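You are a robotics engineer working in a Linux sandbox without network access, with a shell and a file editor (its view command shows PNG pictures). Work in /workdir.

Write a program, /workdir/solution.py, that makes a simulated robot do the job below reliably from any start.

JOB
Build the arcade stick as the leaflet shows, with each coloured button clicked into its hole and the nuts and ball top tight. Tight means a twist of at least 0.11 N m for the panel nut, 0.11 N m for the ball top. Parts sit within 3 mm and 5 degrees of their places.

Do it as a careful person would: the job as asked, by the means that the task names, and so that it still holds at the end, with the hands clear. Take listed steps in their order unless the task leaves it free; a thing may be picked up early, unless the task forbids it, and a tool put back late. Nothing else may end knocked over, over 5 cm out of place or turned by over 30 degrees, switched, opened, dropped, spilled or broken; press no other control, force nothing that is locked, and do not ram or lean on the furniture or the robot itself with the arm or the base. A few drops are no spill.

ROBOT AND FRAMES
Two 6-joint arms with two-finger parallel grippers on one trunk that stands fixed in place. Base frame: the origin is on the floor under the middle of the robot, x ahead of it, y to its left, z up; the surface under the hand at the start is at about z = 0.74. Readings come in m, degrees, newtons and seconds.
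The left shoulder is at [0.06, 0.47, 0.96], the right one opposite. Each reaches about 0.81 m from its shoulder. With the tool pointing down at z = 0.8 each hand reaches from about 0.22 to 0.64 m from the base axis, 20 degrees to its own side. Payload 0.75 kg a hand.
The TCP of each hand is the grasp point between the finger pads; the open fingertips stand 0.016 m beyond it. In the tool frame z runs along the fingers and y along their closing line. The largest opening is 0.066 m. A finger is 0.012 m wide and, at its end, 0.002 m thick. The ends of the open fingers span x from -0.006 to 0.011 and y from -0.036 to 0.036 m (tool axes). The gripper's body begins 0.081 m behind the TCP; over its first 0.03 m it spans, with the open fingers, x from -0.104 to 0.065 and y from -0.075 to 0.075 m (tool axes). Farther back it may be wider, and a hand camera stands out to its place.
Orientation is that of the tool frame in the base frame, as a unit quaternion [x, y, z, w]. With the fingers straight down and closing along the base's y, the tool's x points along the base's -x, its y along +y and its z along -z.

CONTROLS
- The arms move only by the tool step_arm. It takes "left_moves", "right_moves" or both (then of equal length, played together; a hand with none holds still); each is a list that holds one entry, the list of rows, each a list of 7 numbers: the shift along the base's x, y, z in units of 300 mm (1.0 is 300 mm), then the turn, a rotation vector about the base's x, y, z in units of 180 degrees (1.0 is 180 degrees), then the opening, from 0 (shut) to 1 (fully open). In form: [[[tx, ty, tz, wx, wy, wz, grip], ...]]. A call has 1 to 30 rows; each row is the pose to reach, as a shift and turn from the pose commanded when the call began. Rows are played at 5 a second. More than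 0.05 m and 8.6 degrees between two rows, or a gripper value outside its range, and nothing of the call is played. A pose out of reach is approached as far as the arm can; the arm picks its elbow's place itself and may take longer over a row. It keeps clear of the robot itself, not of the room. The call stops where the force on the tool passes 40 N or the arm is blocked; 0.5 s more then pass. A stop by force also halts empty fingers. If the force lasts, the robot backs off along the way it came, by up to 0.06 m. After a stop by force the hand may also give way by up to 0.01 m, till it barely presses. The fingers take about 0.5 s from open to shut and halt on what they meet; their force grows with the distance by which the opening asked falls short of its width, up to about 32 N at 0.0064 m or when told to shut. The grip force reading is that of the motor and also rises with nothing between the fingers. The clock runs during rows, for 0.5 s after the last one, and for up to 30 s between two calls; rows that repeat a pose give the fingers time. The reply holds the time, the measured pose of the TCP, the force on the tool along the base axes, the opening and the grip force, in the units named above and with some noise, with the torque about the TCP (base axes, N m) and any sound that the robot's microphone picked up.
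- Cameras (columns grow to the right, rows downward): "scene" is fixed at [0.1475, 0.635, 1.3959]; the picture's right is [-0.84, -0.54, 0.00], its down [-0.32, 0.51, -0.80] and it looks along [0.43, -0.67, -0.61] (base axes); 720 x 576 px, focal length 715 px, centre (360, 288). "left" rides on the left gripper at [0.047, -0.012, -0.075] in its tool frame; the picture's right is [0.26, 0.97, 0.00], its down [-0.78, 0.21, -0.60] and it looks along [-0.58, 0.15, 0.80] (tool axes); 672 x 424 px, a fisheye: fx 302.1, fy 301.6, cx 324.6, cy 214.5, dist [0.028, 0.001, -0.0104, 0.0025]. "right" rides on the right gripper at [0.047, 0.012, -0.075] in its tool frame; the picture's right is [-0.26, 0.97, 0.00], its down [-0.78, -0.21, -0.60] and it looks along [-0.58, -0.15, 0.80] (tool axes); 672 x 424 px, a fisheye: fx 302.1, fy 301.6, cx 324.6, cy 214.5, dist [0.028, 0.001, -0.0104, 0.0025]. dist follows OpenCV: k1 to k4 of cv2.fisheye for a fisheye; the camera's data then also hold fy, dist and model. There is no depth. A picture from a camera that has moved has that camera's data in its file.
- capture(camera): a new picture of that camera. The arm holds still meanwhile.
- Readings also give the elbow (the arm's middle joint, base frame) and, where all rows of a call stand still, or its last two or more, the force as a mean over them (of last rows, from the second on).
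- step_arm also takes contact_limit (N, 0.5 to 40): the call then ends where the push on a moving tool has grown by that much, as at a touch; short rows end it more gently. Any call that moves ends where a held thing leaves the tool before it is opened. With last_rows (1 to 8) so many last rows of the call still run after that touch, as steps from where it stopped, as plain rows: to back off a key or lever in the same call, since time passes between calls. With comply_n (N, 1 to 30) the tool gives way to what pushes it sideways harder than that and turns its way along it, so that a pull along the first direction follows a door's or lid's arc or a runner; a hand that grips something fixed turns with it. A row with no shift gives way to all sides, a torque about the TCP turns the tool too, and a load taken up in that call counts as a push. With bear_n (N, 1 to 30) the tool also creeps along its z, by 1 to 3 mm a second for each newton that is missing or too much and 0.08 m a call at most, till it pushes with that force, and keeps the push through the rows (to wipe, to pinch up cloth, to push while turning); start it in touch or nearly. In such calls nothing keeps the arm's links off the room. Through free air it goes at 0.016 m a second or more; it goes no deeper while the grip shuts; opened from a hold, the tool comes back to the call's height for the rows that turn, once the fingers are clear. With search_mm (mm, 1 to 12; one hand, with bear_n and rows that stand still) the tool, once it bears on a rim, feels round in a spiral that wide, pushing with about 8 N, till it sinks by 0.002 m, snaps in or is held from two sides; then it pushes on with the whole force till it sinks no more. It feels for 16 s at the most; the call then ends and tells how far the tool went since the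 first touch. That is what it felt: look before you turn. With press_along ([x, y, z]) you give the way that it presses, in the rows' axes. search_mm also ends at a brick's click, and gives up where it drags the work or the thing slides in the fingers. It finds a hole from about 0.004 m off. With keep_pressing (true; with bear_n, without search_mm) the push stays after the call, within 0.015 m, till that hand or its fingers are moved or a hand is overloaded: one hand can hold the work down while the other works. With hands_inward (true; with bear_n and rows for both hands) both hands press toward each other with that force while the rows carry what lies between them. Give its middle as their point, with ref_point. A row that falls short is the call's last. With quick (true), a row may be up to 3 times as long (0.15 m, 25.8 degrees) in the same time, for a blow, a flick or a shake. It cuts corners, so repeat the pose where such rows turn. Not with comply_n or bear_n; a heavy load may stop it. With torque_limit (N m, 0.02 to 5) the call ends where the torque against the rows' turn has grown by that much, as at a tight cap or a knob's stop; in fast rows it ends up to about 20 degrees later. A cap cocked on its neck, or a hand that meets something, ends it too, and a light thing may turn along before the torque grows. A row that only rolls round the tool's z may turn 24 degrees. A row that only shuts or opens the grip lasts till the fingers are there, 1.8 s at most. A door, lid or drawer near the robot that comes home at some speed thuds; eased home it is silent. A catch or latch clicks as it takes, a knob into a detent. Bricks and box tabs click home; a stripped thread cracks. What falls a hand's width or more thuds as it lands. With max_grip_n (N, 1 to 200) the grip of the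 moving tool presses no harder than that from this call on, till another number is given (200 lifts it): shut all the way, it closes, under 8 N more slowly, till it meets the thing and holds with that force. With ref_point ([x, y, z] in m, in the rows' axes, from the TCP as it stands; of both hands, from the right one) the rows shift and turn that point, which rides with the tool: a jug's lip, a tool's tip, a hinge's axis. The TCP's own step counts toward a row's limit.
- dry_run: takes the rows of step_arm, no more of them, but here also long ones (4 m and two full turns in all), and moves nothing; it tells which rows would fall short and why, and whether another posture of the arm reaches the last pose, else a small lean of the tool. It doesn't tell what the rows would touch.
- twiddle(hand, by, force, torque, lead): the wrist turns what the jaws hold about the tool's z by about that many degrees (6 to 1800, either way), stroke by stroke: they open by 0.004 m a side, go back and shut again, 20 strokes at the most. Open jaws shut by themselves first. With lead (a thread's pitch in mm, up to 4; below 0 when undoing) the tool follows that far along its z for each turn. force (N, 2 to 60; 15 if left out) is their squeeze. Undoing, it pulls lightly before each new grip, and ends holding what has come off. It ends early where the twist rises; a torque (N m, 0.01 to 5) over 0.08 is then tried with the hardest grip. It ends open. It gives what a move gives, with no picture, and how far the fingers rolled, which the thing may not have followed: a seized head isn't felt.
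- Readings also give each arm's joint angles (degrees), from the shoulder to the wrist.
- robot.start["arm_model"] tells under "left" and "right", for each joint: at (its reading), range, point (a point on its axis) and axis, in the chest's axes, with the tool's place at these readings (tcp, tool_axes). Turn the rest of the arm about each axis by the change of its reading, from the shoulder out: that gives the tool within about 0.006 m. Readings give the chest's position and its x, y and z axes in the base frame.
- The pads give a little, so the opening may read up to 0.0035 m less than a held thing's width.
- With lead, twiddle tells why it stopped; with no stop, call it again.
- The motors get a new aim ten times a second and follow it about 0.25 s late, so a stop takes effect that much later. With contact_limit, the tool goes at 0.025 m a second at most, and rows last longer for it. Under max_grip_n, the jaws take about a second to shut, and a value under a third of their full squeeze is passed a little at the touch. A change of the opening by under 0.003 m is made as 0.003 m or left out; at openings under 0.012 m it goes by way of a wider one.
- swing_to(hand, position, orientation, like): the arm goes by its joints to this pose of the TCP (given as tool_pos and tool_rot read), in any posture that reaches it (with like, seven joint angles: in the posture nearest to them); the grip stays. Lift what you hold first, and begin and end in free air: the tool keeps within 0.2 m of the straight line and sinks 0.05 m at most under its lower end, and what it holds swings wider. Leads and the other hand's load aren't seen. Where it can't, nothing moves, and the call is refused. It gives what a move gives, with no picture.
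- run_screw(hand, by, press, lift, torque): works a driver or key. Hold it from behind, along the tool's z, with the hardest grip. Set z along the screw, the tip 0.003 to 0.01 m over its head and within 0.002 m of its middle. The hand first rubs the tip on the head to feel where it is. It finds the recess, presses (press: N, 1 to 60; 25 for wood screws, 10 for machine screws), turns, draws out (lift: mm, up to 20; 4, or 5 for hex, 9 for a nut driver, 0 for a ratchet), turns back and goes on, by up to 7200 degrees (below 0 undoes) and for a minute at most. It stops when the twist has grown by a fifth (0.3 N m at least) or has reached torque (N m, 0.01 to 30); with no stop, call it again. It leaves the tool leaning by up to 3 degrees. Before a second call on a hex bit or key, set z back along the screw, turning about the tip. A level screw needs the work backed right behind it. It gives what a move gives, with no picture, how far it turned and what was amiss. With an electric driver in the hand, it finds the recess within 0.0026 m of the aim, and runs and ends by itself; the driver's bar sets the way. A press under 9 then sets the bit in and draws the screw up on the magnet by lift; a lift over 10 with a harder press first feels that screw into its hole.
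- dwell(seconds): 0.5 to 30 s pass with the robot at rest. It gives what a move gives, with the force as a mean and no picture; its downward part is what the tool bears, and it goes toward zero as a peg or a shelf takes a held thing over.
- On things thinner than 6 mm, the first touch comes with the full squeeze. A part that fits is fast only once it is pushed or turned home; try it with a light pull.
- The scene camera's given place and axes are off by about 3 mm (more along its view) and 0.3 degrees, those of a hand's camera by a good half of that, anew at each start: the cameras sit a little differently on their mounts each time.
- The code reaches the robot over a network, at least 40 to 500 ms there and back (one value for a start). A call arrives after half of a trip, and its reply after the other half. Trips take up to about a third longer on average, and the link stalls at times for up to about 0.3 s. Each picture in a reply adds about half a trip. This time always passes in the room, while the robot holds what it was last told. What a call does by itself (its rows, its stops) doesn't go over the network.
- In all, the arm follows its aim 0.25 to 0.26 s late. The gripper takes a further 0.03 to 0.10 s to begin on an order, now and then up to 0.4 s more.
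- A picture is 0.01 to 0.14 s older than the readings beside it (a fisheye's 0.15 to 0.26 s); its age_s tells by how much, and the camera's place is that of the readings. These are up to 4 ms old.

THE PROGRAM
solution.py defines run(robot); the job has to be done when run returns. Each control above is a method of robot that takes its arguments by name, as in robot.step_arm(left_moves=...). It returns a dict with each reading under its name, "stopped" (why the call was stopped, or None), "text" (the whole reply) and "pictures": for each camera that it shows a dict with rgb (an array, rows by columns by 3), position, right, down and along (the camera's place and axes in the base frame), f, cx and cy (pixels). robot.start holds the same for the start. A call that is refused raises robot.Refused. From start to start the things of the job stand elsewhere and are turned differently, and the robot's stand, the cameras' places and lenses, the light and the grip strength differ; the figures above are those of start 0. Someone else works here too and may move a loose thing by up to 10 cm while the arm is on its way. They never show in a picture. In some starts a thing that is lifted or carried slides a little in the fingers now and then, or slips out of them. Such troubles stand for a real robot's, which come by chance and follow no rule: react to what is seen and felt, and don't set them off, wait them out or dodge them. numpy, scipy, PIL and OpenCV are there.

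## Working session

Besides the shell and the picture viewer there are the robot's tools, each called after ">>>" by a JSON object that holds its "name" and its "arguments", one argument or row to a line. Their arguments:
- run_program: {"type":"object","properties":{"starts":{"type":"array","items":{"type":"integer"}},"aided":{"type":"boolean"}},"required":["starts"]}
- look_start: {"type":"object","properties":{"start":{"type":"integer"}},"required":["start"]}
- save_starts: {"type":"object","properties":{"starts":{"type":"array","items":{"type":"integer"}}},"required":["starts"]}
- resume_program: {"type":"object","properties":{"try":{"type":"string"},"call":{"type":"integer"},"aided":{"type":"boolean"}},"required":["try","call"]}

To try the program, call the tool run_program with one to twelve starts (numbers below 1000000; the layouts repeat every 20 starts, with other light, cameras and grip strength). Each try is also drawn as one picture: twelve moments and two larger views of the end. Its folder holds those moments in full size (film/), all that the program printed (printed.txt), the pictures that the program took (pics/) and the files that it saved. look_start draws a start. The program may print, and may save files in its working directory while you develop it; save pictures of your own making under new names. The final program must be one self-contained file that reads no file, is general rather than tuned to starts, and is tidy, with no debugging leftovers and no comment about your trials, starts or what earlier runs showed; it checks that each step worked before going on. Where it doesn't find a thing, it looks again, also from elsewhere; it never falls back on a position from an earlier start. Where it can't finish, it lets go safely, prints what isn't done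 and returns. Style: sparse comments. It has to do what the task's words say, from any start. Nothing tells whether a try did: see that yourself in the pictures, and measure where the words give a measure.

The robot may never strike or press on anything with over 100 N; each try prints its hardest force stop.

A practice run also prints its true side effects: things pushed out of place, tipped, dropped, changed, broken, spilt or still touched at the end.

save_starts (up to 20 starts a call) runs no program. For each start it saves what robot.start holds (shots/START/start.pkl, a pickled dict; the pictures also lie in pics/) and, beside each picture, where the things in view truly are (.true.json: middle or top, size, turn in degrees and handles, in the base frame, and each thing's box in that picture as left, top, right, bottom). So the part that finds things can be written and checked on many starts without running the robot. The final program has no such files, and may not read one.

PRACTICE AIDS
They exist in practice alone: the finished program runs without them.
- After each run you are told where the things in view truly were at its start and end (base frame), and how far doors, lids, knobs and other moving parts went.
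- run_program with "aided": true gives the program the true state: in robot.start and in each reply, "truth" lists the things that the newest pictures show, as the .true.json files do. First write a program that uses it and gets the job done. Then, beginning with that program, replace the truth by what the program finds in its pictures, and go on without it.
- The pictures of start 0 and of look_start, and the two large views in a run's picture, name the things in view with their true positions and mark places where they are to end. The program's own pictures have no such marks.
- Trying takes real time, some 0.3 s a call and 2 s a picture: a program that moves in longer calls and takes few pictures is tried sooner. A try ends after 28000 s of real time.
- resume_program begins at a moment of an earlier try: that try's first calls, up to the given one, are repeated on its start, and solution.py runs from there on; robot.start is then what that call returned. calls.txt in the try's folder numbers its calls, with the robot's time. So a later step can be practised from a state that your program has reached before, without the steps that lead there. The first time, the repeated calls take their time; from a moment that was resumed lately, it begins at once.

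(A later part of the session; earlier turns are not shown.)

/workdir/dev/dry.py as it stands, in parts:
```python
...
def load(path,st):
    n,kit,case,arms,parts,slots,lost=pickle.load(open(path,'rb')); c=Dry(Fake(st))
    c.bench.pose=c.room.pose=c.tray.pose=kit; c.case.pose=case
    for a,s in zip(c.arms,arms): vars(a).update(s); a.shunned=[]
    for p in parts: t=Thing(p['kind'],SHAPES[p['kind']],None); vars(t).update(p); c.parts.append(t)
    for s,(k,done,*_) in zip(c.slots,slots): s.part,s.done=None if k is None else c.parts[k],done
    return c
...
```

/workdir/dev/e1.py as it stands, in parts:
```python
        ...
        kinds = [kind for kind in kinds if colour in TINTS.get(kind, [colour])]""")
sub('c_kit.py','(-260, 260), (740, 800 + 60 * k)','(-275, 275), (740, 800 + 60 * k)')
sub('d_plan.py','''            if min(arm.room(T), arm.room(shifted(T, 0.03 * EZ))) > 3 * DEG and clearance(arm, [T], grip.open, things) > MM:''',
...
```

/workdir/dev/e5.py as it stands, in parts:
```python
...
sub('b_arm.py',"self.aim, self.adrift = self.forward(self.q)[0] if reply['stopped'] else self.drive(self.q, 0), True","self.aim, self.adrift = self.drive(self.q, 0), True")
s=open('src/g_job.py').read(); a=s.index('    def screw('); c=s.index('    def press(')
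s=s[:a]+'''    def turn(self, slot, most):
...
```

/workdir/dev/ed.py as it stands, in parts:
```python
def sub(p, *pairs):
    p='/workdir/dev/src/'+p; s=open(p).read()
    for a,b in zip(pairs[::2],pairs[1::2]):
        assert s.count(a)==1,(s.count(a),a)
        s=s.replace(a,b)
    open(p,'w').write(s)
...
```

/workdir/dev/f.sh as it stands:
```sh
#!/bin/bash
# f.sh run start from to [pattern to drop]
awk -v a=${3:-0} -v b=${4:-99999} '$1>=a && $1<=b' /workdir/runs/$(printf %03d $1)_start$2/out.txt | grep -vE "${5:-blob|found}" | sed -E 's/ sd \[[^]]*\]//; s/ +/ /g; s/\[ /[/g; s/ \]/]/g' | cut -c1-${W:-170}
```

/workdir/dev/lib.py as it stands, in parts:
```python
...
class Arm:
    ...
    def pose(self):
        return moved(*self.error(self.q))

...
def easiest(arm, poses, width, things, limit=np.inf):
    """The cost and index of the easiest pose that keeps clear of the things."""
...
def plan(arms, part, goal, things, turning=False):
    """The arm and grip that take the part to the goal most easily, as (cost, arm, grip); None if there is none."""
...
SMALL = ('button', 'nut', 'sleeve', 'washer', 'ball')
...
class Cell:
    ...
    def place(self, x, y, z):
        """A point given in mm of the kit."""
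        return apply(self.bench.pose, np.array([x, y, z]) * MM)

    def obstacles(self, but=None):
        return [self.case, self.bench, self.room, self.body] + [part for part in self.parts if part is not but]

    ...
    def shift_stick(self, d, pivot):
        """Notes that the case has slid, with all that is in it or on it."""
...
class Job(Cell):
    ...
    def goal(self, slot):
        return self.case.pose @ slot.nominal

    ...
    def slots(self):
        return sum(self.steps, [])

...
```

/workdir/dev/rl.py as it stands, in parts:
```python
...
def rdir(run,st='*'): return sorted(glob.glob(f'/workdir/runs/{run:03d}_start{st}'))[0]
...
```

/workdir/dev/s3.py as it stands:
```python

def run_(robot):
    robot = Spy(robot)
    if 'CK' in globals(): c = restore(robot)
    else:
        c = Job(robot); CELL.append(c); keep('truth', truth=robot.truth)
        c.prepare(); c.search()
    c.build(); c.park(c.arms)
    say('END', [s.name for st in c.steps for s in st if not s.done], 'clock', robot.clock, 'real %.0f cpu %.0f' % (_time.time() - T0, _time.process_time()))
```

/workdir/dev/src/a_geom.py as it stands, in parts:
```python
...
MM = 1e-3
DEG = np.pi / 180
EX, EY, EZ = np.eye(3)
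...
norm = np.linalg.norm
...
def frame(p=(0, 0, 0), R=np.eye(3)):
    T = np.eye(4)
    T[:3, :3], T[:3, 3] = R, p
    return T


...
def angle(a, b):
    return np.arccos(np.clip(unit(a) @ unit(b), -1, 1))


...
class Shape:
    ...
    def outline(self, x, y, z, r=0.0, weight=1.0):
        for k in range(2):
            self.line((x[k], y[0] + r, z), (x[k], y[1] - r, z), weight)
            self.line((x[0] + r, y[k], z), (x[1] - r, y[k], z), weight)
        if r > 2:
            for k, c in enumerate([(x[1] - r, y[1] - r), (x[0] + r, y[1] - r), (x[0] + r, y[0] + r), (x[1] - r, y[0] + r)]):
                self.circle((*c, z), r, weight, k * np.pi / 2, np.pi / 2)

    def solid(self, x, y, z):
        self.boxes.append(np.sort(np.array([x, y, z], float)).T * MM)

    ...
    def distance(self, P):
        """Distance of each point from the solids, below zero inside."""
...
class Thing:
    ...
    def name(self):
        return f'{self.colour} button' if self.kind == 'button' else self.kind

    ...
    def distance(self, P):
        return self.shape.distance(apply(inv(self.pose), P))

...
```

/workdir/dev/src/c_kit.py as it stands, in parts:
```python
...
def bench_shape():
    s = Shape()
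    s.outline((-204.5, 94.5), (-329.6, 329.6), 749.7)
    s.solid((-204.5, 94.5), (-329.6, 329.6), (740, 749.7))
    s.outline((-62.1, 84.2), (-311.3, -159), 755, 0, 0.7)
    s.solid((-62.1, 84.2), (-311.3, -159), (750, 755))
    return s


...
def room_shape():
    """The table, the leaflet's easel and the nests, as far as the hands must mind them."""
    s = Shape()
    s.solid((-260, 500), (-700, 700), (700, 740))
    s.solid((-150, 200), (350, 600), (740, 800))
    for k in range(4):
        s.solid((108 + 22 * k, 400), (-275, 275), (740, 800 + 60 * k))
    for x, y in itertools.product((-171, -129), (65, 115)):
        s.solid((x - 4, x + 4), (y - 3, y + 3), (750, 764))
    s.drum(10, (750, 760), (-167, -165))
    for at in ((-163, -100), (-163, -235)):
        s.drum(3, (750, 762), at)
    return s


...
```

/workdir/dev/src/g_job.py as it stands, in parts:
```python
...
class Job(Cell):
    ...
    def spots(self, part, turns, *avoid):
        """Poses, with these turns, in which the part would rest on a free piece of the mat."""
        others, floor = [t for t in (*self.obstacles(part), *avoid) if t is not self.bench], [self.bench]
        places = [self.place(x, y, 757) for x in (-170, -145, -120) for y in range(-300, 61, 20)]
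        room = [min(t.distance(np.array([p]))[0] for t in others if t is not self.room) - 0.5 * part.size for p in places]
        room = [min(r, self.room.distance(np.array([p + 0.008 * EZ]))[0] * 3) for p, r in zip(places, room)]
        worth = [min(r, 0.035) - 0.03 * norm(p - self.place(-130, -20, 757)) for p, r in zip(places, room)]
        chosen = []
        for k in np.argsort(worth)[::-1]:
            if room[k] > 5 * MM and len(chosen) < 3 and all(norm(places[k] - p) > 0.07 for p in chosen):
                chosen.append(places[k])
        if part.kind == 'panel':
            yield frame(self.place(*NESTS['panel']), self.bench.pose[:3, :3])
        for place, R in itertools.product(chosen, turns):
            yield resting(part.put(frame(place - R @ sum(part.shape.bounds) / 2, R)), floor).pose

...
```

```bash
cd /workdir/dev; cat > t101.py <<'E'
from dry import *
for run,st in [(40,100),(40,108)]:
    cks=sorted(glob.glob(rdir(run,st)+'/ck_*.pkl'),key=lambda f:int(f.split('_')[-1][:-4]))
    for d,at in (((-20,0),0),((-27,0),0),((-33,0),0),((-40,0),0),((-25,-20),0),((-33,-20),0),((-25,19),(-160,-20)),((-42,32),(-170,-40)),((-42,0),(-170,-40))):
        c=load(cks[1],st); c.shift_stick(np.r_[np.array(d)*MM,0,0,0,0],c.case.at)
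        b=[p for p in c.parts if p.kind=='board'][0]; c.parts=[p for p in c.parts if p.kind not in SMALL]; s=''
        if at: b.pose=frame(c.place(*at,750))
        for arm in c.arms:
            ch=plan([arm],b,c.goal(c.slots[1]),c.obstacles(b))
            s+=f' {arm.name[0]} '+(f'{ch[0]:.2f} lean {angle(ch[2].pose[:3,2],-EZ)/DEG:.0f} w{ch[2].width*1e3:.0f} c{ch[2].cost}' if ch else '-')
            if ch: s+=' (%.2f %.2f)'%tuple(easiest(arm,[P@ch[2].pose],w,c.obstacles(b))[0] for P,w in ((b.pose,ch[2].open),(c.goal(c.slots[1]),ch[2].loose)))
        print(st,d,at,'%.3f'%norm((c.left.shoulder-c.case.at)[:2]),s)
E
time python3 t101.py
```

```text
100 (-20, 0) 0 0.706  l - r 3.45 lean 30 w12 c0.5 (1.36 1.59)
100 (-27, 0) 0 0.701  l - r 3.73 lean 30 w12 c0.5 (1.76 1.47)
100 (-33, 0) 0 0.697  l - r -
100 (-40, 0) 0 0.692  l - r -
100 (-25, -20) 0 0.716  l - r 3.30 lean 30 w12 c0.5 (1.43 1.37)
100 (-33, -20) 0 0.711  l - r -
100 (-25, 19) (-160, -20) 0.690  l - r 2.62 lean 20 w16 c0.3 (0.25 2.07)
100 (-42, 32) (-170, -40) 0.669  l 2.19 lean 35 w7 c0.2 (0.86 1.13) r 1.85 lean 25 w12 c0.5 (0.31 1.04)
100 (-42, 0) (-170, -40) 0.690  l - r 0.95 lean 15 w12 c0 (0.17 0.79)
108 (-20, 0) 0 0.710  l - r 3.10 lean 30 w12 c0.5 (1.13 1.47)
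108 (-27, 0) 0 0.704  l - r 3.47 lean 25 w12 c0.5 (2.29 0.68)
108 (-33, 0) 0 0.700  l - r -
108 (-40, 0) 0 0.695  l - r -
108 (-25, -20) 0 0.720  l - r 2.86 lean 25 w12 c0.5 (1.81 0.55)
108 (-33, -20) 0 0.714  l - r -
108 (-25, 19) (-160, -20) 0.693  l - r 1.91 lean 25 w12 c0.5 (0.31 1.10)
108 (-42, 32) (-170, -40) 0.672  l 2.21 lean 35 w7 c0.2 (0.82 1.19) r 1.55 lean 20 w12 c0 (0.22 1.32)
108 (-42, 0) (-170, -40) 0.694  l 3.94 lean 45 w7 c0.2 (1.14 2.60) r 0.77 lean 15 w12 c0 (0.16 0.61)
real	0m4.167s
user	0m4.141s
sys	0m0.102s
```

```bash
cd /workdir/dev; python3 - <<'E'
from ed import *
sub('c_kit.py','''    s.solid((-260, 500), (-700, 700), (700, 740))
''','','''"""The table, the leaflet's easel and the nests''','''"""The leaflet's easel and the nests''','''    s.outline((-204.5, 94.5), (-329.6, 329.6), 749.7)
''','''    s.solid((-260, 500), (-700, 700), (700, 740))
    s.outline((-204.5, 94.5), (-329.6, 329.6), 749.7)
''')
sub('g_job.py','''for t in others if t is not self.room) - 0.5 * part.size for p in places]
        room = [min(r, self.room.distance(np.array([p + 0.008 * EZ]))[0] * 3) for p, r in zip(places, room)]
''','''for t in others) - 0.5 * part.size for p in places]
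''')
E
grep -n "bench" src/*.py | cut -c1-190; ./mk.sh common.py s3.py; python3 dry.py "[(40,100),(40,118),(40,114)]" 2>&1 | cut -c1-1500
```

```text
src/c_kit.py:42:def bench_shape():
src/e_find.py:52:    P[:, 2] = ground(P, [t for t in known if t.kind in ('case', 'bench', 'panel')]) + 0.012
src/e_find.py:131:    floor = [t for t in known if t.kind in ('case', 'bench', 'panel')]
src/f_cell.py:21:        self.case, self.bench = Thing('case', case_shape(), frame()), Thing('bench', bench_shape(), frame())
src/f_cell.py:28:        return apply(self.bench.pose, np.array([x, y, z]) * MM)
src/f_cell.py:31:        return [self.case, self.bench, self.room, self.body] + [part for part in self.parts if part is not but]
src/f_cell.py:35:        """Beside the bench, and out of the scene camera's way."""
src/f_cell.py:46:        """Goes to T over everything on the bench, with the other arm out of the way."""
src/f_cell.py:73:        return [self.case] + [p for p in self.parts if p.fitted and p.kind == 'panel'] + [self.bench] * (not near)
src/f_cell.py:117:        note('slid', mmdeg(d * PLANAR), mmdeg(gap(self.case.pose, self.bench.pose)))
src/f_cell.py:140:            fit = align([view], [self.case, self.bench], spread(5, 0.3), self.parts, self.place(0, 0, 770))
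src/f_cell.py:154:        kit, centres = [self.case, self.bench], grid((0.42, 0.58), (-0.16, 0, 0.16), [0])
src/f_cell.py:162:        self.case.pose = self.bench.pose = self.room.pose = self.tray.pose = pose
src/f_cell.py:208:        area = apply(self.bench.pose, grid(xs, ys, [0]) * MM).reshape(len(xs), len(ys), 3)
src/f_cell.py:222:            part = Thing(kind, SHAPES[kind], frame(self.place(*NESTS[kind]), self.bench.pose[:3, :3]))
src/g_job.py:139:        others, floor = [t for t in (*self.obstacles(part), *avoid) if t is not self.bench], [self.bench]
src/g_job.py:148:            yield frame(self.place(*NESTS['panel']), self.bench.pose[:3, :3])
src/g_job.py:202:        way = self.bench.pose[:3, :3] @ (-0.79, 0.61, 0)
src/g_job.py:203:        shift = way * min(0.053 - (self.case.at - self.bench.at) @ way, norm((arm.shoulder - self.case.at)[:2]) - near)

== 100
   joy[-229  -13]t12 l42 ;   red[-112  -86]t0 r15 > drawn 31 lean 30 > boa[-150   90]t0 r30 ;   drawn 22 lean 20 > pan[-35 237]t0 l25 w17.7 c0.51 ;   nut[ -95 -185]t0 r15 > turn13 > sweep r5x175 ;   nut[-106 -286]t0 r40 > turn13 > sweep r40x70 ;   nut[-156 -264]t0 r20 > nut[-145   20]t0 l15 > turn13 > sweep l0x180 5s;   nut[-102 -380]t0 r20 > nut[-145   20]t0 l25 > turn13 > sweep l25x80 ;   blu[  63 -291]t0 r45 ;   red[-170  -20]t0 l40 ;   yel[  11 -182]t0 r35 ;   whi[ -42 -182]t0 r30 ;   whi[-147 -385]t0 r10 > whi[-170  -20]t0 l25 ;   yel[-173 -312]t0 r35 ;   blu[  73 -368]t0 r30 ;   red[ -41 -237]t0 r20 ;   sle[  62 -234]t0 r55 ;   was[-167 -165]t0 r60 ;   bal[   5 -365]t0 r10 > bal[-170  -20]t0 l25 > turn13 > sweep l20x110 ;
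== 118
   joy[-150  -22]t0 l15 ;   boa[-149   90]t0 r15 ;   pan[-36 237]t0 l25 w17.7 c0.51 ;   nut[-103 -146]t0 r0 > turn13 > sweep r0x180 ;   nut[-118 -248]t0 r20 > turn13 > sweep r15x125 ;   nut[ -66 -365]t0 r35 > turn13 > sweep l0x180 ;   nut[ -14 -375]t0 r0 > nut[-145  -20]t0 l20 > turn13 > sweep l20x110 4s;   blu[  63 -182]t0 r30 ;   red[ -74 -191]t0 r25 ;   yel[  11 -236]t0 r20 ;   whi[  69 -383]t0 r10 ;   whi[  13 -182]t65 r11 > whi[-120 -140]t0 r20 ;   yel[-107 -294]t0 r20 ;   blu[  63 -290]t0 r15 ;   red[-135 -373]t0 r5 ;   sle[-141  -92]t0 l25 ;   was[-167 -165]t0 r35 ;   bal[-165 -280]t0 r40 > turn13 > sweep l15x130 ;
== 114
   joy[-201  -11]t0 l15 ;   boa[-150   90]t0 r15 ;   pan[-35 238]t0 l25 w17.7 c0.51 ;   nut[-102 -198]t0 r0 > turn13 > sweep r0x180 ;   nut[-105 -289]t0 r20 > turn13 > sweep r20x120 ;   nut[ -85 -370]t0 r35 > turn13 > sweep l0x180 ;   nut[ -14 -384]t7 r7 > nut[-145  -20]t0 l20 > turn13 > sweep l20x115 5s;   blu[-145 -223]t0 r30 ;   red[ -41 -236]t0 r25 ;   yel[  11 -236]t0 r20 ;   whi[ -42 -182]t0 r10 ;   whi[  63 -236]t0 r20 ;   yel[-159 -367]t85 r40 > yel[-145  -20]t0 r20 ;   blu[ 116 -356]t80 r30 > blu[-145  -20]t0 r15 ;   red[  11 -290]t0 r5 ;   sle[ -87 -161]t0 r35 ;   was[-167 -165]t0 r35 ;   bal[-112  -94]t0 l30 > turn13 > sweep l15x135 ;
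```

>>> {"name": "run_program", "arguments": {
  "starts": [123,130,131,133,135,137,139,120]
}}

```text
start 123: the program ran to its end; ended at 4344 s after 1481 calls; force stops 0; side effects: none; picture: runs/043_start123/film.png
truly, at the start (base frame, m): encoder board middle [0.35, 0.08, 0.766], turned -90.0 degrees; joystick unit middle [0.269, -0.03, 0.789], turned -161.0 degrees; top panel middle [0.465, 0.228, 0.765], turned 0.0 degrees; shaft sleeve middle [0.363, -0.111, 0.768], turned 145.0 degrees; dust washer middle [0.333, -0.175, 0.761], turned -90.0 degrees; panel nut middle [0.426, -0.212, 0.756], turned -175.0 degrees; panel nut middle [0.397, -0.209, 0.756], turned -90.0 degrees; panel nut middle [0.341, -0.3, 0.756], turned -22.0 degrees; panel nut middle [0.383, -0.307, 0.756], turned -33.0 degrees; blue arcade button middle [0.487, -0.36, 0.755], turned 76.0 degrees; red arcade button middle [0.346, -0.371, 0.755], turned 8.0 degrees; yellow arcade button middle [0.511, -0.246, 0.765], turned -90.0 degrees; white arcade button middle [0.563, -0.246, 0.765], turned -90.0 degrees; white arcade button middle [0.332, -0.232, 0.765], turned -49.0 degrees; yellow arcade button middle [0.511, -0.192, 0.765], turned -90.0 degrees; blue arcade button middle [0.386, -0.254, 0.765], turned 4.0 degrees
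truly, at the end (base frame, m): top panel middle [0.492, -0.01, 0.801], turned -89.0 degrees; shaft sleeve middle [0.493, 0.06, 0.82], turned 164.0 degrees; dust washer middle [0.493, 0.06, 0.804], turned -7.0 degrees; panel nut middle [0.429, -0.115, 0.809], turned -110.0 degrees; panel nut middle [0.557, -0.113, 0.809], turned -139.0 degrees; panel nut middle [0.555, 0.095, 0.809], turned 43.0 degrees; panel nut middle [0.427, 0.093, 0.809], turned -65.0 degrees; blue arcade button middle [0.486, -0.066, 0.795], turned 122.0 degrees; red arcade button middle [0.481, -0.103, 0.795], turned 84.0 degrees; yellow arcade button middle [0.486, -0.03, 0.795], turned -49.0 degrees; white arcade button middle [0.519, -0.102, 0.795], turned -109.0 degrees; white arcade button middle [0.474, 0.003, 0.795], turned 35.0 degrees; yellow arcade button middle [0.524, -0.066, 0.795], turned -84.0 degrees; blue arcade button middle [0.512, 0.004, 0.795], turned 82.0 degrees; red arcade button middle [0.524, -0.03, 0.795], turned -123.0 degrees; ball top middle [0.493, 0.06, 0.855], turned -38.0 degrees

start 130: the program ran to its end; ended at 5997 s after 2638 calls; force stops 0; side effects: fs ball is still touched; picture: runs/043_start130/film.png
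truly, at the start (base frame, m): encoder board middle [0.3, 0.08, 0.766], turned -90.0 degrees; joystick unit middle [0.305, -0.076, 0.794], turned 6.0 degrees; top panel middle [0.415, 0.228, 0.765], turned 0.0 degrees; shaft sleeve middle [0.403, -0.154, 0.768], turned 120.0 degrees; dust washer middle [0.283, -0.175, 0.761], turned -90.0 degrees; panel nut middle [0.331, -0.158, 0.756], turned 9.0 degrees; panel nut middle [0.347, -0.209, 0.756], turned -90.0 degrees; panel nut middle [0.311, -0.331, 0.756], turned 171.0 degrees; panel nut middle [0.282, -0.394, 0.746], turned 13.0 degrees; blue arcade button middle [0.369, -0.367, 0.755], turned 136.0 degrees; red arcade button middle [0.409, -0.246, 0.765], turned -90.0 degrees; yellow arcade button middle [0.433, -0.389, 0.755], turned 26.0 degrees; white arcade button middle [0.353, -0.261, 0.765], turned 118.0 degrees; white arcade button middle [0.409, -0.192, 0.765], turned -90.0 degrees; yellow arcade button middle [0.461, -0.192, 0.765], turned -90.0 degrees; blue arcade button middle [0.513, -0.192, 0.765], turned -90.0 degrees
truly, at the end (base frame, m): joystick unit middle [0.447, 0.059, 0.801], turned 91.0 degrees; top panel middle [0.446, -0.011, 0.801], turned -89.0 degrees; shaft sleeve middle [0.447, 0.06, 0.82], turned 81.0 degrees; dust washer middle [0.447, 0.059, 0.804], turned -11.0 degrees; panel nut middle [0.383, -0.115, 0.809], turned 10.0 degrees; panel nut middle [0.511, -0.113, 0.809], turned -91.0 degrees; panel nut middle [0.381, 0.093, 0.809], turned -46.0 degrees; panel nut middle [0.509, 0.095, 0.809], turned 80.0 degrees; blue arcade button middle [0.441, -0.067, 0.795], turned 162.0 degrees; red arcade button middle [0.478, -0.03, 0.795], turned -104.0 degrees; yellow arcade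 button middle [0.44, -0.031, 0.795], turned 56.0 degrees; white arcade button middle [0.428, 0.003, 0.795], turned 81.0 degrees; white arcade button middle [0.474, -0.102, 0.795], turned -104.0 degrees; yellow arcade button middle [0.479, -0.066, 0.795], turned -75.0 degrees; blue arcade button middle [0.466, 0.004, 0.795], turned -89.0 degrees; red arcade button middle [0.436, -0.103, 0.795], turned 139.0 degrees
the ball does not sit right
no ball is in sight
no ball is in sight
no ball is in sight
no ball is in sight
no ball is in sight
no ball is in sight
no ball is in sight

start 131: the program ran to its end; ended at 3568 s after 1402 calls; force stops 0; side effects: none; picture: runs/043_start131/film.png
truly, at the start (base frame, m): encoder board middle [0.35, 0.08, 0.766], turned -90.0 degrees; joystick unit middle [0.274, -0.027, 0.79], turned -115.0 degrees; top panel middle [0.465, 0.228, 0.765], turned 0.0 degrees; shaft sleeve middle [0.337, -0.11, 0.768], turned -90.0 degrees; dust washer middle [0.333, -0.175, 0.761], turned -90.0 degrees; panel nut middle [0.389, -0.136, 0.756], turned 171.0 degrees; panel nut middle [0.41, -0.186, 0.756], turned 172.0 degrees; panel nut middle [0.355, -0.27, 0.756], turned 33.0 degrees; panel nut middle [0.336, -0.332, 0.756], turned 145.0 degrees; blue arcade button middle [0.522, -0.362, 0.755], turned -136.0 degrees; red arcade button middle [0.346, -0.393, 0.755], turned 140.0 degrees; yellow arcade button middle [0.413, -0.333, 0.765], turned 100.0 degrees; white arcade button middle [0.563, -0.246, 0.765], turned -90.0 degrees; white arcade button middle [0.422, -0.256, 0.765], turned -17.0 degrees; yellow arcade button middle [0.511, -0.192, 0.765], turned -90.0 degrees; blue arcade button middle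 [0.563, -0.192, 0.765], turned -90.0 degrees
truly, at the end (base frame, m): top panel middle [0.494, -0.012, 0.801], turned -89.0 degrees; shaft sleeve middle [0.494, 0.059, 0.82], turned -74.0 degrees; dust washer middle [0.494, 0.058, 0.804], turned -8.0 degrees; panel nut middle [0.431, -0.116, 0.809], turned -171.0 degrees; panel nut middle [0.559, -0.115, 0.809], turned -130.0 degrees; panel nut middle [0.428, 0.091, 0.809], turned 140.0 degrees; panel nut middle [0.556, 0.093, 0.809], turned -153.0 degrees; blue arcade button middle [0.489, -0.068, 0.795], turned -157.0 degrees; red arcade button middle [0.483, -0.104, 0.795], turned -170.0 degrees; yellow arcade button middle [0.488, -0.032, 0.795], turned -174.0 degrees; white arcade button middle [0.521, -0.104, 0.795], turned -114.0 degrees; white arcade button middle [0.476, 0.001, 0.795], turned -61.0 degrees; yellow arcade button middle [0.527, -0.068, 0.795], turned -80.0 degrees; blue arcade button middle [0.514, 0.002, 0.795], turned -56.0 degrees; red arcade button middle [0.526, -0.032, 0.795], turned -25.0 degrees; ball top middle [0.494, 0.059, 0.855], turned 155.0 degrees
the right hand does not reach that far

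start 133: the program ran to its end; ended at 4112 s after 1712 calls; force stops 0; side effects: none; picture: runs/043_start133/film.png
truly, at the start (base frame, m): encoder board middle [0.4, 0.08, 0.766], turned -90.0 degrees; joystick unit middle [0.315, -0.005, 0.784], turned 3.0 degrees; top panel middle [0.515, 0.228, 0.765], turned 0.0 degrees; shaft sleeve middle [0.499, -0.149, 0.768], turned -143.0 degrees; dust washer middle [0.383, -0.175, 0.761], turned -90.0 degrees; panel nut middle [0.428, -0.109, 0.756], turned 63.0 degrees; panel nut middle [0.457, -0.235, 0.756], turned 89.0 degrees; panel nut middle [0.617, -0.385, 0.746], turned 133.0 degrees; panel nut middle [0.417, -0.309, 0.756], turned -135.0 degrees; blue arcade button middle [0.613, -0.3, 0.765], turned -90.0 degrees; red arcade button middle [0.473, -0.361, 0.755], turned 165.0 degrees; yellow arcade button middle [0.532, -0.382, 0.755], turned -50.0 degrees; white arcade button middle [0.444, -0.161, 0.765], turned 94.0 degrees; white arcade button middle [0.509, -0.192, 0.765], turned -90.0 degrees; yellow arcade button middle [0.561, -0.192, 0.765], turned -90.0 degrees; blue arcade button middle [0.613, -0.192, 0.765], turned -90.0 degrees
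truly, at the end (base frame, m): top panel middle [0.52, 0.006, 0.801], turned -91.0 degrees; shaft sleeve middle [0.523, 0.077, 0.82], turned -158.0 degrees; dust washer middle [0.523, 0.077, 0.804], turned -157.0 degrees; panel nut middle [0.453, -0.095, 0.809], turned 100.0 degrees; panel nut middle [0.581, -0.099, 0.809], turned 43.0 degrees; panel nut middle [0.587, 0.109, 0.809], turned -149.0 degrees; panel nut middle [0.459, 0.113, 0.809], turned -47.0 degrees; blue arcade button middle [0.513, -0.049, 0.795], turned -67.0 degrees; red arcade button middle [0.552, -0.014, 0.795], turned -88.0 degrees; yellow arcade button middle [0.514, -0.013, 0.795], turned -77.0 degrees; white arcade button middle [0.544, -0.086, 0.795], turned 117.0 degrees; white arcade button middle [0.503, 0.021, 0.795], turned 44.0 degrees; yellow arcade button middle [0.551, -0.05, 0.795], turned -42.0 degrees; blue arcade button middle [0.541, 0.02, 0.795], turned -50.0 degrees; red arcade button middle [0.506, -0.085, 0.795], turned -81.0 degrees; ball top middle [0.524, 0.078, 0.855], turned 22.0 degrees
the white button does not go into its place

start 135: the program ran to its end; ended at 6668 s after 2805 calls; force stops 0; side effects: none; picture: runs/043_start135/film.png
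truly, at the start (base frame, m): encoder board middle [0.35, 0.08, 0.766], turned -90.0 degrees; joystick unit middle [0.35, -0.032, 0.794], turned -90.0 degrees; top panel middle [0.465, 0.228, 0.765], turned 0.0 degrees; shaft sleeve middle [0.337, -0.11, 0.768], turned -90.0 degrees; dust washer middle [0.333, -0.175, 0.761], turned -90.0 degrees; panel nut middle [0.388, -0.1, 0.756], turned -101.0 degrees; panel nut middle [0.35, -0.324, 0.756], turned -22.0 degrees; panel nut middle [0.393, -0.179, 0.756], turned 132.0 degrees; panel nut middle [0.419, -0.319, 0.756], turned 178.0 degrees; blue arcade button middle [0.553, -0.362, 0.755], turned 78.0 degrees; red arcade button middle [0.459, -0.246, 0.765], turned -90.0 degrees; yellow arcade button middle [0.511, -0.246, 0.765], turned -90.0 degrees; white arcade button middle [0.563, -0.246, 0.765], turned -90.0 degrees; white arcade button middle [0.459, -0.192, 0.765], turned -90.0 degrees; yellow arcade button middle [0.354, -0.371, 0.755], turned 70.0 degrees; blue arcade button middle [0.496, -0.363, 0.755], turned -31.0 degrees
truly, at the end (base frame, m): joystick unit middle [0.495, 0.064, 0.801], turned -90.0 degrees; top panel middle [0.492, -0.006, 0.801], turned -90.0 degrees; shaft sleeve middle [0.494, 0.063, 0.82], turned -108.0 degrees; dust washer middle [0.494, 0.064, 0.804], turned -4.0 degrees; panel nut middle [0.427, -0.109, 0.809], turned -61.0 degrees; panel nut middle [0.557, 0.098, 0.809], turned 51.0 degrees; panel nut middle [0.555, -0.11, 0.809], turned 76.0 degrees; panel nut middle [0.429, 0.099, 0.809], turned -40.0 degrees; blue arcade button middle [0.485, -0.062, 0.795], turned 110.0 degrees; red arcade button middle [0.524, -0.026, 0.795], turned -135.0 degrees; yellow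 arcade button middle [0.523, -0.062, 0.795], turned -95.0 degrees; white arcade button middle [0.474, 0.008, 0.795], turned -100.0 degrees; white arcade button middle [0.517, -0.098, 0.795], turned -90.0 degrees; yellow arcade button middle [0.486, -0.026, 0.795], turned 141.0 degrees; blue arcade button middle [0.512, 0.008, 0.795], turned -62.0 degrees; red arcade button middle [0.479, -0.098, 0.795], turned -58.0 degrees
the yellow button does not go into its place
the yellow button does not go into its place
the yellow button does not go into its place
the ball does not sit right
the ball does not go into its place
the ball does not go into its place
the ball does not go into its place
the ball does not go into its place
stopped

start 137: the program ran to its end; ended at 5373 s after 1866 calls; force stops 0; side effects: none; picture: runs/043_start137/film.png
truly, at the start (base frame, m): encoder board middle [0.35, 0.08, 0.766], turned -90.0 degrees; joystick unit middle [0.224, -0.04, 0.762], turned -94.0 degrees; top panel middle [0.465, 0.228, 0.765], turned 0.0 degrees; shaft sleeve middle [0.328, -0.126, 0.768], turned 160.0 degrees; dust washer middle [0.333, -0.175, 0.761], turned -90.0 degrees; panel nut middle [0.354, -0.382, 0.746], turned -22.0 degrees; panel nut middle [0.405, -0.197, 0.756], turned -7.0 degrees; panel nut middle [0.41, -0.28, 0.756], turned -21.0 degrees; panel nut middle [0.35, -0.236, 0.756], turned -8.0 degrees; blue arcade button middle [0.563, -0.3, 0.765], turned -90.0 degrees; red arcade button middle [0.459, -0.246, 0.765], turned -90.0 degrees; yellow arcade button middle [0.483, -0.36, 0.755], turned -16.0 degrees; white arcade button middle [0.422, -0.373, 0.755], turned -103.0 degrees; white arcade button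 middle [0.459, -0.192, 0.765], turned -90.0 degrees; yellow arcade button middle [0.379, -0.116, 0.765], turned 20.0 degrees; blue arcade button middle [0.542, -0.374, 0.755], turned 43.0 degrees
truly, at the end (base frame, m): top panel middle [0.495, -0.015, 0.801], turned -93.0 degrees; shaft sleeve middle [0.499, 0.056, 0.82], turned 170.0 degrees; dust washer middle [0.5, 0.056, 0.804], turned -3.0 degrees; panel nut middle [0.563, 0.087, 0.809], turned 37.0 degrees; panel nut middle [0.426, -0.115, 0.809], turned 9.0 degrees; panel nut middle [0.554, -0.121, 0.809], turned 68.0 degrees; panel nut middle [0.435, 0.093, 0.809], turned -104.0 degrees; blue arcade button middle [0.516, -0.002, 0.795], turned -22.0 degrees; red arcade button middle [0.526, -0.036, 0.795], turned -127.0 degrees; yellow arcade button middle [0.488, -0.035, 0.795], turned 70.0 degrees; white arcade button middle [0.478, 0.0, 0.795], turned 4.0 degrees; white arcade button middle [0.517, -0.108, 0.795], turned 175.0 degrees; yellow arcade button middle [0.525, -0.072, 0.795], turned 41.0 degrees; blue arcade button middle [0.487, -0.071, 0.795], turned 76.0 degrees; red arcade button middle [0.479, -0.106, 0.795], turned -73.0 degrees; ball top middle [0.499, 0.056, 0.855], turned 159.0 degrees
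the right hand does not reach that far
the fingers missed the sleeve

start 139: the program ran to its end; ended at 3562 s after 1400 calls; force stops 0; side effects: none; picture: runs/043_start139/film.png
truly, at the start (base frame, m): encoder board middle [0.35, 0.08, 0.766], turned -90.0 degrees; joystick unit middle [0.305, -0.073, 0.794], turned 164.0 degrees; top panel middle [0.465, 0.228, 0.765], turned 0.0 degrees; shaft sleeve middle [0.363, -0.101, 0.768], turned -8.0 degrees; dust washer middle [0.333, -0.175, 0.761], turned -90.0 degrees; panel nut middle [0.401, -0.211, 0.756], turned -29.0 degrees; panel nut middle [0.563, -0.379, 0.746], turned -21.0 degrees; panel nut middle [0.336, -0.393, 0.746], turned 132.0 degrees; panel nut middle [0.395, -0.125, 0.756], turned 82.0 degrees; blue arcade button middle [0.563, -0.3, 0.765], turned -90.0 degrees; red arcade button middle [0.397, -0.265, 0.765], turned -65.0 degrees; yellow arcade button middle [0.511, -0.246, 0.765], turned -90.0 degrees; white arcade button middle [0.563, -0.246, 0.765], turned -90.0 degrees; white arcade button middle [0.35, -0.337, 0.765], turned -174.0 degrees; blue arcade button middle [0.563, -0.192, 0.765], turned -90.0 degrees; red arcade button middle [0.429, -0.368, 0.755], turned 79.0 degrees
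truly, at the end (base frame, m): top panel middle [0.496, -0.011, 0.801], turned -91.0 degrees; shaft sleeve middle [0.498, 0.06, 0.82], turned 13.0 degrees; dust washer middle [0.498, 0.059, 0.804], turned -2.0 degrees; panel nut middle [0.558, -0.115, 0.809], turned -74.0 degrees; panel nut middle [0.56, 0.093, 0.809], turned 69.0 degrees; panel nut middle [0.432, 0.094, 0.809], turned 99.0 degrees; panel nut middle [0.43, -0.114, 0.809], turned 139.0 degrees; blue arcade button middle [0.489, -0.067, 0.795], turned -31.0 degrees; red arcade button middle [0.527, -0.032, 0.795], turned -122.0 degrees; yellow arcade button middle [0.489, -0.031, 0.795], turned -106.0 degrees; white arcade button middle [0.52, -0.104, 0.795], turned -110.0 degrees; white arcade button middle [0.478, 0.003, 0.795], turned 141.0 degrees; yellow arcade button middle [0.527, -0.068, 0.795], turned -105.0 degrees; blue arcade button middle [0.516, 0.002, 0.795], turned -99.0 degrees; red arcade button middle [0.482, -0.103, 0.795], turned 103.0 degrees; ball top middle [0.498, 0.059, 0.855], turned -139.0 degrees

start 120: the program ran to its end; ended at 4949 s after 1840 calls; force stops 0; side effects: none; picture: runs/043_start120/film.png
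truly, at the start (base frame, m): encoder board middle [0.45, 0.08, 0.766], turned -90.0 degrees; joystick unit middle [0.371, -0.024, 0.789], turned 121.0 degrees; top panel middle [0.565, 0.228, 0.765], turned 0.0 degrees; shaft sleeve middle [0.662, -0.243, 0.768], turned -132.0 degrees; dust washer middle [0.433, -0.175, 0.761], turned -90.0 degrees; panel nut middle [0.444, -0.274, 0.756], turned 51.0 degrees; panel nut middle [0.499, -0.39, 0.746], turned -75.0 degrees; panel nut middle [0.505, -0.195, 0.756], turned 139.0 degrees; panel nut middle [0.494, -0.296, 0.756], turned 81.0 degrees; blue arcade button middle [0.663, -0.3, 0.765], turned -90.0 degrees; red arcade button middle [0.559, -0.246, 0.765], turned -90.0 degrees; yellow arcade button middle [0.427, -0.321, 0.765], turned 91.0 degrees; white arcade button middle [0.559, -0.192, 0.765], turned -56.0 degrees; white arcade button middle [0.452, -0.394, 0.755], turned -95.0 degrees; yellow arcade button middle [0.611, -0.192, 0.765], turned -90.0 degrees; blue arcade button middle [0.672, -0.377, 0.755], turned -144.0 degrees
truly, at the end (base frame, m): top panel middle [0.557, 0.029, 0.801], turned -89.0 degrees; shaft sleeve middle [0.557, 0.1, 0.82], turned -73.0 degrees; dust washer middle [0.557, 0.1, 0.804], turned -139.0 degrees; panel nut middle [0.49, 0.132, 0.809], turned 115.0 degrees; panel nut middle [0.618, 0.135, 0.809], turned 62.0 degrees; panel nut middle [0.495, -0.076, 0.809], turned 168.0 degrees; panel nut middle [0.623, -0.073, 0.809], turned 175.0 degrees; blue arcade button middle [0.576, 0.043, 0.795], turned -34.0 degrees; red arcade button middle [0.547, -0.064, 0.795], turned -82.0 degrees; yellow arcade button middle [0.551, 0.008, 0.795], turned -168.0 degrees;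 white arcade button middle [0.585, -0.063, 0.795], turned -66.0 degrees; white arcade button middle [0.538, 0.042, 0.795], turned -178.0 degrees; yellow arcade button middle [0.59, -0.027, 0.795], turned -98.0 degrees; blue arcade button middle [0.552, -0.028, 0.795], turned -114.0 degrees; red arcade button middle [0.589, 0.009, 0.795], turned 140.0 degrees; ball top middle [0.557, 0.1, 0.855], turned -178.0 degrees
the board cannot be set down the way it is held
the nut got away while it was turned
the washer cannot be set down the way it is held
```

```bash
cd /workdir/dev; for s in 130 135; do echo == $s; W=140 ./f.sh 43 $s 0 99999 'blob|found|settle|sink|truth' | awk '/SLOT ball/{f=1} f' | grep -v look | head -42; done
```

```text
== 130
1329 SLOT ball [2.46 70.14] clock 3184.3 real 1946 cpu 156 mem 406
1342 refit sleeve [-0.03 -0.05 0.03 0.27 -0.12 0.] n 122 sh 0.64 -> [-3.57 69.11 802.03]
1342 shaft [2.38 69.98]
1342 PLAN ball [-165.9 -238.3 765.4] t0 s0.69 right cost 1.02 lean 30
1349 refit ball [0.03 2.87 -0.58 0. 0. -0.] n 66 sh 0.87 -> [-165.82 -235.44 749.3]
1355 at pick err [-0.74 -0.12 0.37 0.02 0.22 0.22] 0.0003713676163797919
1356 shut width 33.8 of 35.0 15.8
1358 refit ball [0.57 -1.89 1.86 0.01 0.01 -0.] n 62 sh 0.86 -> [-160.87 -234. 777.01]
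1361 refit ball [-0.17 -0.59 0.41 0. -0. 0.] n 63 sh 0.92 -> [-9.53 66.75 856.62]
1364 slid [-0.14 -2.83 0. 0. -0. -0.38] [-5.89 -3.91 0. 0. 0. 0.24]
1364 refit ball [-0.01 -0.01 0.03 0. -0. 0.] n 63 sh 0.90 -> [-4.03 69.06 850.35]
1364 seat 0 off 2.98 [-0.23 2.97 11.55 0.02 -0.05 0.77]
1372 seat 0 off 0.63 [-0.19 0.6 12.98 0.06 0.21 0.]
1377 seat 0 off 0.27 [-0.13 -0.23 11.76 -0.02 -0.15 0.11]
1380 rests [0.71 0.04 6.59 0.16 -0.24 -0.03]
1381 turned 7 [-2.25 -0.41 0.39 0.34 0.35 -0.24] [-3.4 -3.7 0.5]
1382 pull [-1.58 -1.14 0.37] [4.7 5.4 -0.1]
1383 pull [-2.14 -0.26 6.2] [1. 2.6 0.1]
1384 refit ball [-0.07 -3.21 0.38 0.33 -0.61 -0.24] n 62 sh 0.84 -> [-8.36 62.54 852.36]
1385 blocked [-2.2 -5.58 11.84 0.22 0.58 -0.3]
1394 refit ball [-1.67 2.41 -0.29 -0.56 1.87 2.84] n 61 sh 0.85 -> [-8.22 67.26 847.75]
1394 seat 1 off 4.57 [-4.42 1.16 8.95 -0.86 1.99 2.73]
1402 seat 1 off 0.27 [0.18 -0.2 12.49 0.18 -0.22 0.09]
1406 rests [1.53 0.95 6.12 0.58 -0.34 -0.07]
1407 turned 7 [-2.13 2.27 0.17 0.57 0.25 -0.45] [6.1 8.5 3.3]
1408 pull [-0.83 -0.76 0.37] [7. 9. 1.8]
1409 pull [-1.76 -0.04 7.05] [3. 4.1 -0.3]
1410 refit ball [1.63 -2.25 -0.5 0.03 -2.45 -1.96] n 61 sh 0.87 -> [-5.59 66.52 851.65]
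1411 blocked [0.43 -1.97 12.09 0.77 -1.65 -1.74]
1420 slid [-0.42 -2.17 0. 0. -0. -0.27] [-6.65 -6.09 0. 0. 0. -0.04]
1420 refit ball [-2.5 1.19 0.21 0.5 1.57 2.48] n 63 sh 0.90 -> [-6.85 67.6 850.68]
1420 seat 2 off 4.88 [-2.62 3.69 11.88 0.64 1.48 3.]
1428 seat 2 off 1.71 [-1.65 -0.67 9.55 -0.29 0.14 0.08]
1434 seat 2 off 0.34 [0.34 -0.54 11.26 0.05 -0.01 0.]
1438 rests [1.7 0.99 5.58 0.62 -0.15 -0.15]
1439 turned 7 [-1.99 -0.05 1.34 0.59 0.12 -0.2] [-0.7 -0.5 0.5]
1440 pull [-2.05 -0.34 1.55] [4.6 6.1 -0.7]
1441 pull [-2.44 -0.75 0.93] [2.8 3.3 -1.6]
1444 >> step_arm None ['heard: thud']
1445 slid [1.48 6.3 -0. 0. -0. 0.52] [-4.56 0.25 0. 0. 0. 0.48]
1445 refit ball [-2.17 2.89 2.96 0. 0. 0.] n 68 sh 0.20 -> [-4.93 73.15 847.26]
1458 refit ball [-0.73 -0.58 -1.64 -0. 0. -0.] n 167 sh 0.17 -> [-3.49 69.67 842.66]
== 135
1872 SLOT ball [2.26 69.31] clock 4603.8 real 2672 cpu 127 mem 573
1878 odd 16 43.38854164209976
1885 refit sleeve [0.35 -0.04 -0.03 0.05 0.09 -0.] n 119 sh 0.58 -> [-5.22 72.11 801.97]
1885 shaft [2.66 69.25]
1885 PLAN ball [-127. -257. 764.] t0 s0.63 right cost 1.46 lean 40
1891 refit ball [0.52 -1.46 0.53 -0. 0. -0.] n 56 sh 0.90 -> [-126.46 -258.46 749.03]
1901 at pick err [-5.4 -1.5 -0.31 -2.12 -0.27 0.65] -0.00030903545189153725
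1902 shut width 33.6 of 35.0 13.2
1904 refit ball [-6.1 -0.51 1.52 -0.06 0.01 -0.14] n 60 sh 0.96 -> [-140.37 -258.69 790.23]
1908 refit ball [-0.02 -0.02 -0.16 0. 0. 0.] n 61 sh 0.75 -> [0.87 70.33 846.62]
1910 slid [0.55 1.34 -0. -0. 0. 0.09] [-7.8 4.17 0. 0. 0. -0.43]
1910 refit ball [-0. -0.07 0.11 -0. -0. 0.] n 60 sh 0.75 -> [4.16 72.1 844.37]
1910 seat 0 off 8.88 [8.78 -1.3 5.57 0.67 3.05 -2.47]
1912 seat 0 off 13.30 [-9.85 8.95 2.49 0.39 1.64 0.57]
1920 seat 0 off 3.46 [3.46 -0.17 5.93 0.31 1.74 -0.84]
1921 rests [3.47 -0.24 5.9 0.58 1.52 -0.72]
1922 turned 7 [2.15 4.06 0.44 1.11 -0.2 -0.6] [2.6 3.7 2.5]
1923 pull [0.78 1.47 3.45] [1.9 2.4 0.7]
1924 pull [-0.42 1.41 2.8] [-1.8 -1.4 0.3]
1928 slid [6.17 -2.76 0. -0. -0. 0.25] [-1.3 1.38 0. 0. 0. -0.18]
1928 refit ball [-0.45 0.49 3.74 0. -0. -0.] n 83 sh 0.17 -> [1.12 71.12 848.04]
1941 refit ball [-0.14 -0.26 -1.64 0. -0. -0.] n 168 sh 0.16 -> [1.43 70.37 842.66]
1941 TROUBLE the ball does not sit right
1945 scene [-6.97 2.04 -0.03 0.01 0. -0.13] 0.6805001316153291
1945 slid [-6.97 2.04 0. 0. 0. -0.13] [-8.28 3.43 0. 0. 0. -0.31]
1945 SLOT ball [2.66 69.25] clock 4795.0 real 2764 cpu 131 mem 573
1966 refit sleeve [-1.68 0.14 0.04 0.02 0.03 0.] n 112 sh 0.56 -> [-7. 72.85 802.01]
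1966 shaft [0.98 69.37]
1990 scene [0.07 0.08 -0.02 0. 0.01 -0.07] 0.6993332709727328
1990 PLAN ball [31.5 118.5 818.7] t0 s0.76 left cost 0.24 lean 15
1994 refit ball [-0.01 -0.12 -0.1 0. 0. 0.] n 64 sh 0.67 -> [31.48 118.4 803.14]
2000 at pick err [0.56 0.97 -2.83 0.5 -0.07 0.04] -0.0028277500148942147
2001 shut width 33.6 of 35.0 14.3
2002 pull [0.3 0.23 6.43] [2.6 -1.7 -0.6]
2003 refit ball [-0.2 1.07 2.78 -0. -0. 0.] n 61 sh 0.71 -> [31.88 119.45 811.57]
2005 refit ball [0.41 0.2 -0.59 0. 0. 0.] n 60 sh 0.75 -> [32.66 119.9 837.48]
2008 refit ball [0.05 0.1 -0.05 -0. -0. -0.] n 61 sh 0.76 -> [-8.04 73.47 861.94]
2017 refit ball [0.07 -0. -0.03 -0. -0. -0.] n 61 sh 0.70 -> [-7.17 71.78 850.34]
2017 seat 0 off 1.05 [-0.25 -1.02 11.54 -0.21 0.32 0.18]
2021 seat 0 off 0.35 [0.08 0.34 11.57 0.05 0. -0.05]
2024 rests [0.23 -0.69 7.98 -0.11 -0.22 -0.1]
2025 turned 7 [0.09 -0.03 0.41 0.11 -0.02 0.09] [-2.4 2.9 -1.9]
```

```bash
cd /workdir/dev; W=150 ./f.sh 43 135 1885 1925 'blob|found|truth|refit'; cat t95.py
```

```text
1885 look left [-1.38 92.62 885.7] innov [-0.59 0.23 -0.6 0.13 -0.07 0.01] n 155 sh 0.72 
1885 shaft [2.66 69.25]
1885 PLAN ball [-127. -257. 764.] t0 s0.63 right cost 1.46 lean 40
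1891 look right [-134.2 -251.68 833.54] innov [-0.33 -0.05 -0.26 -0.14 -0.06 -0.09] n 151 sh 0.87 
1892 settle 0 [3.84 1.09 -18.02 3.01 0.2 -0.7] [3.74 1.63 -18.29]
1893 sink [-131.85 -253.52 815.14] lag 0.2 [-0.3 -0.7 1.6]
1894 sink [-132.68 -254.54 808.29] lag -0.7 [-1.8 -2.1 1.9]
1895 sink [-132.6 -253.91 803.19] lag 0.3 [0.4 0.8 1.6]
1896 sink [-132.94 -253.72 797.01] lag 0.1 [-1.1 -1.1 1.8]
1897 sink [-132.83 -253.56 791.78] lag 0.8 [1.3 -0.6 2.]
1898 sink [-133.05 -253.66 785.63] lag 0.6 [1.3 0.4 1.9]
1899 sink [-133.9 -254.5 779.44] lag 0.3 [0.1 0.7 1.4]
1900 sink [-134.38 -255.07 777.17] lag 1.8 [0.3 0.7 2.4]
1901 sink [-134.54 -255.25 775.34] lag 1.2 [1.5 0.5 1.3]
1901 at pick err [-5.4 -1.5 -0.31 -2.12 -0.27 0.65] -0.00030903545189153725
1902 shut width 33.6 of 35.0 13.2
1904 look right [-142.36 -253.66 814.9] innov [-0.4 -0.37 -0.21 -0.02 -0.02 0.12] n 122 sh 0.83 
1908 look right [2.38 68.24 872.76] innov [-0.58 -2.3 -1.12 -0.1 -0.11 -0.08] n 96 sh 0.83 
1909 settle 0 [-10.47 0.23 6.63 -0.68 -3.05 2.38] [-9.32 -0.1 6.54]
1910 look right [5.57 67.73 869.12] innov [-0.55 -1.34 0.3 0.06 -0.26 -0.09] n 97 sh 0.84 
1910 slid [0.55 1.34 -0. -0. 0. 0.09] [-7.8 4.17 0. 0. 0. -0.43]
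1910 seat 0 off 8.88 [8.78 -1.3 5.57 0.67 3.05 -2.47]
1911 settle 0 [-9.95 0.65 3.28 -0.23 -2.11 2.36] [-9.21 0.52 3.24]
1912 settle 1 [9.1 -8.79 9.56 -0.39 -1.64 -0.57] [9.85 -8.95 9.51]
1912 seat 0 off 13.30 [-9.85 8.95 2.49 0.39 1.64 0.57]
1913 settle 0 [0.82 -2.84 6.49 -0.44 -1.6 0.49] [1.48 -3.04 6.44]
1914 settle 1 [0.21 2.63 6.08 0.72 -1.36 0.38] [0.77 2.94 6.11]
1915 settle 2 [1.88 -3.59 6.28 -0.27 -1.35 0.28] [2.44 -3.71 6.25]
1916 settle 3 [-0.51 0.99 6.83 0.11 -1.37 0.21] [0.07 1.03 6.82]
1917 settle 4 [2.69 -0.48 5.87 0.13 -1.61 0.08] [3.38 -0.42 5.86]
1918 settle 5 [-4.57 3.47 5.95 0.36 -1.41 0.71] [-4.01 3.62 5.96]
1919 settle 6 [-1.58 0.38 6.03 0.21 -1.44 0.56] [-0.99 0.46 6.03]
1920 settle 7 [-4.15 0.31 6.11 -0.31 -1.74 0.84] [-3.46 0.17 6.07]
1920 seat 0 off 3.46 [3.46 -0.17 5.93 0.31 1.74 -0.84]
1921 sink [-0.28 68.86 869.48] lag 2.4 [7.2 5.5 7.1]
1921 rests [3.47 -0.24 5.9 0.58 1.52 -0.72]
1922 turned 7 [2.15 4.06 0.44 1.11 -0.2 -0.6] [2.6 3.7 2.5]
1923 pull [0.78 1.47 3.45] [1.9 2.4 0.7]
1924 pull [-0.42 1.41 2.8] [-1.8 -1.4 0.3]
from rl import *
import sys
run,st,a,b=map(int,sys.argv[1:5]); h=sys.argv[5] if len(sys.argv)>5 else 'right'
for t,n,kw in log(run,st):
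    if t=='call' and a<=n<=b:
        r=kw['reply']; k=kw['kw']; m=k.get(h+'_moves')
        if kw['name']!='capture': print(n,kw['name'],*( (len(m[0]),np.array(m[0][-1])*[300,300,300,180,180,180,66]) if m else ()),{x:k[x] for x in k if 'moves' not in x and kw['name']=='step_arm'},np.array(r[h+'_tool_pos'])*1e3,r[h+'_joint angles'],r[h+'_gripper_width'],r[h+'_wrist_force'],r[h+'_ft_torque'])
```

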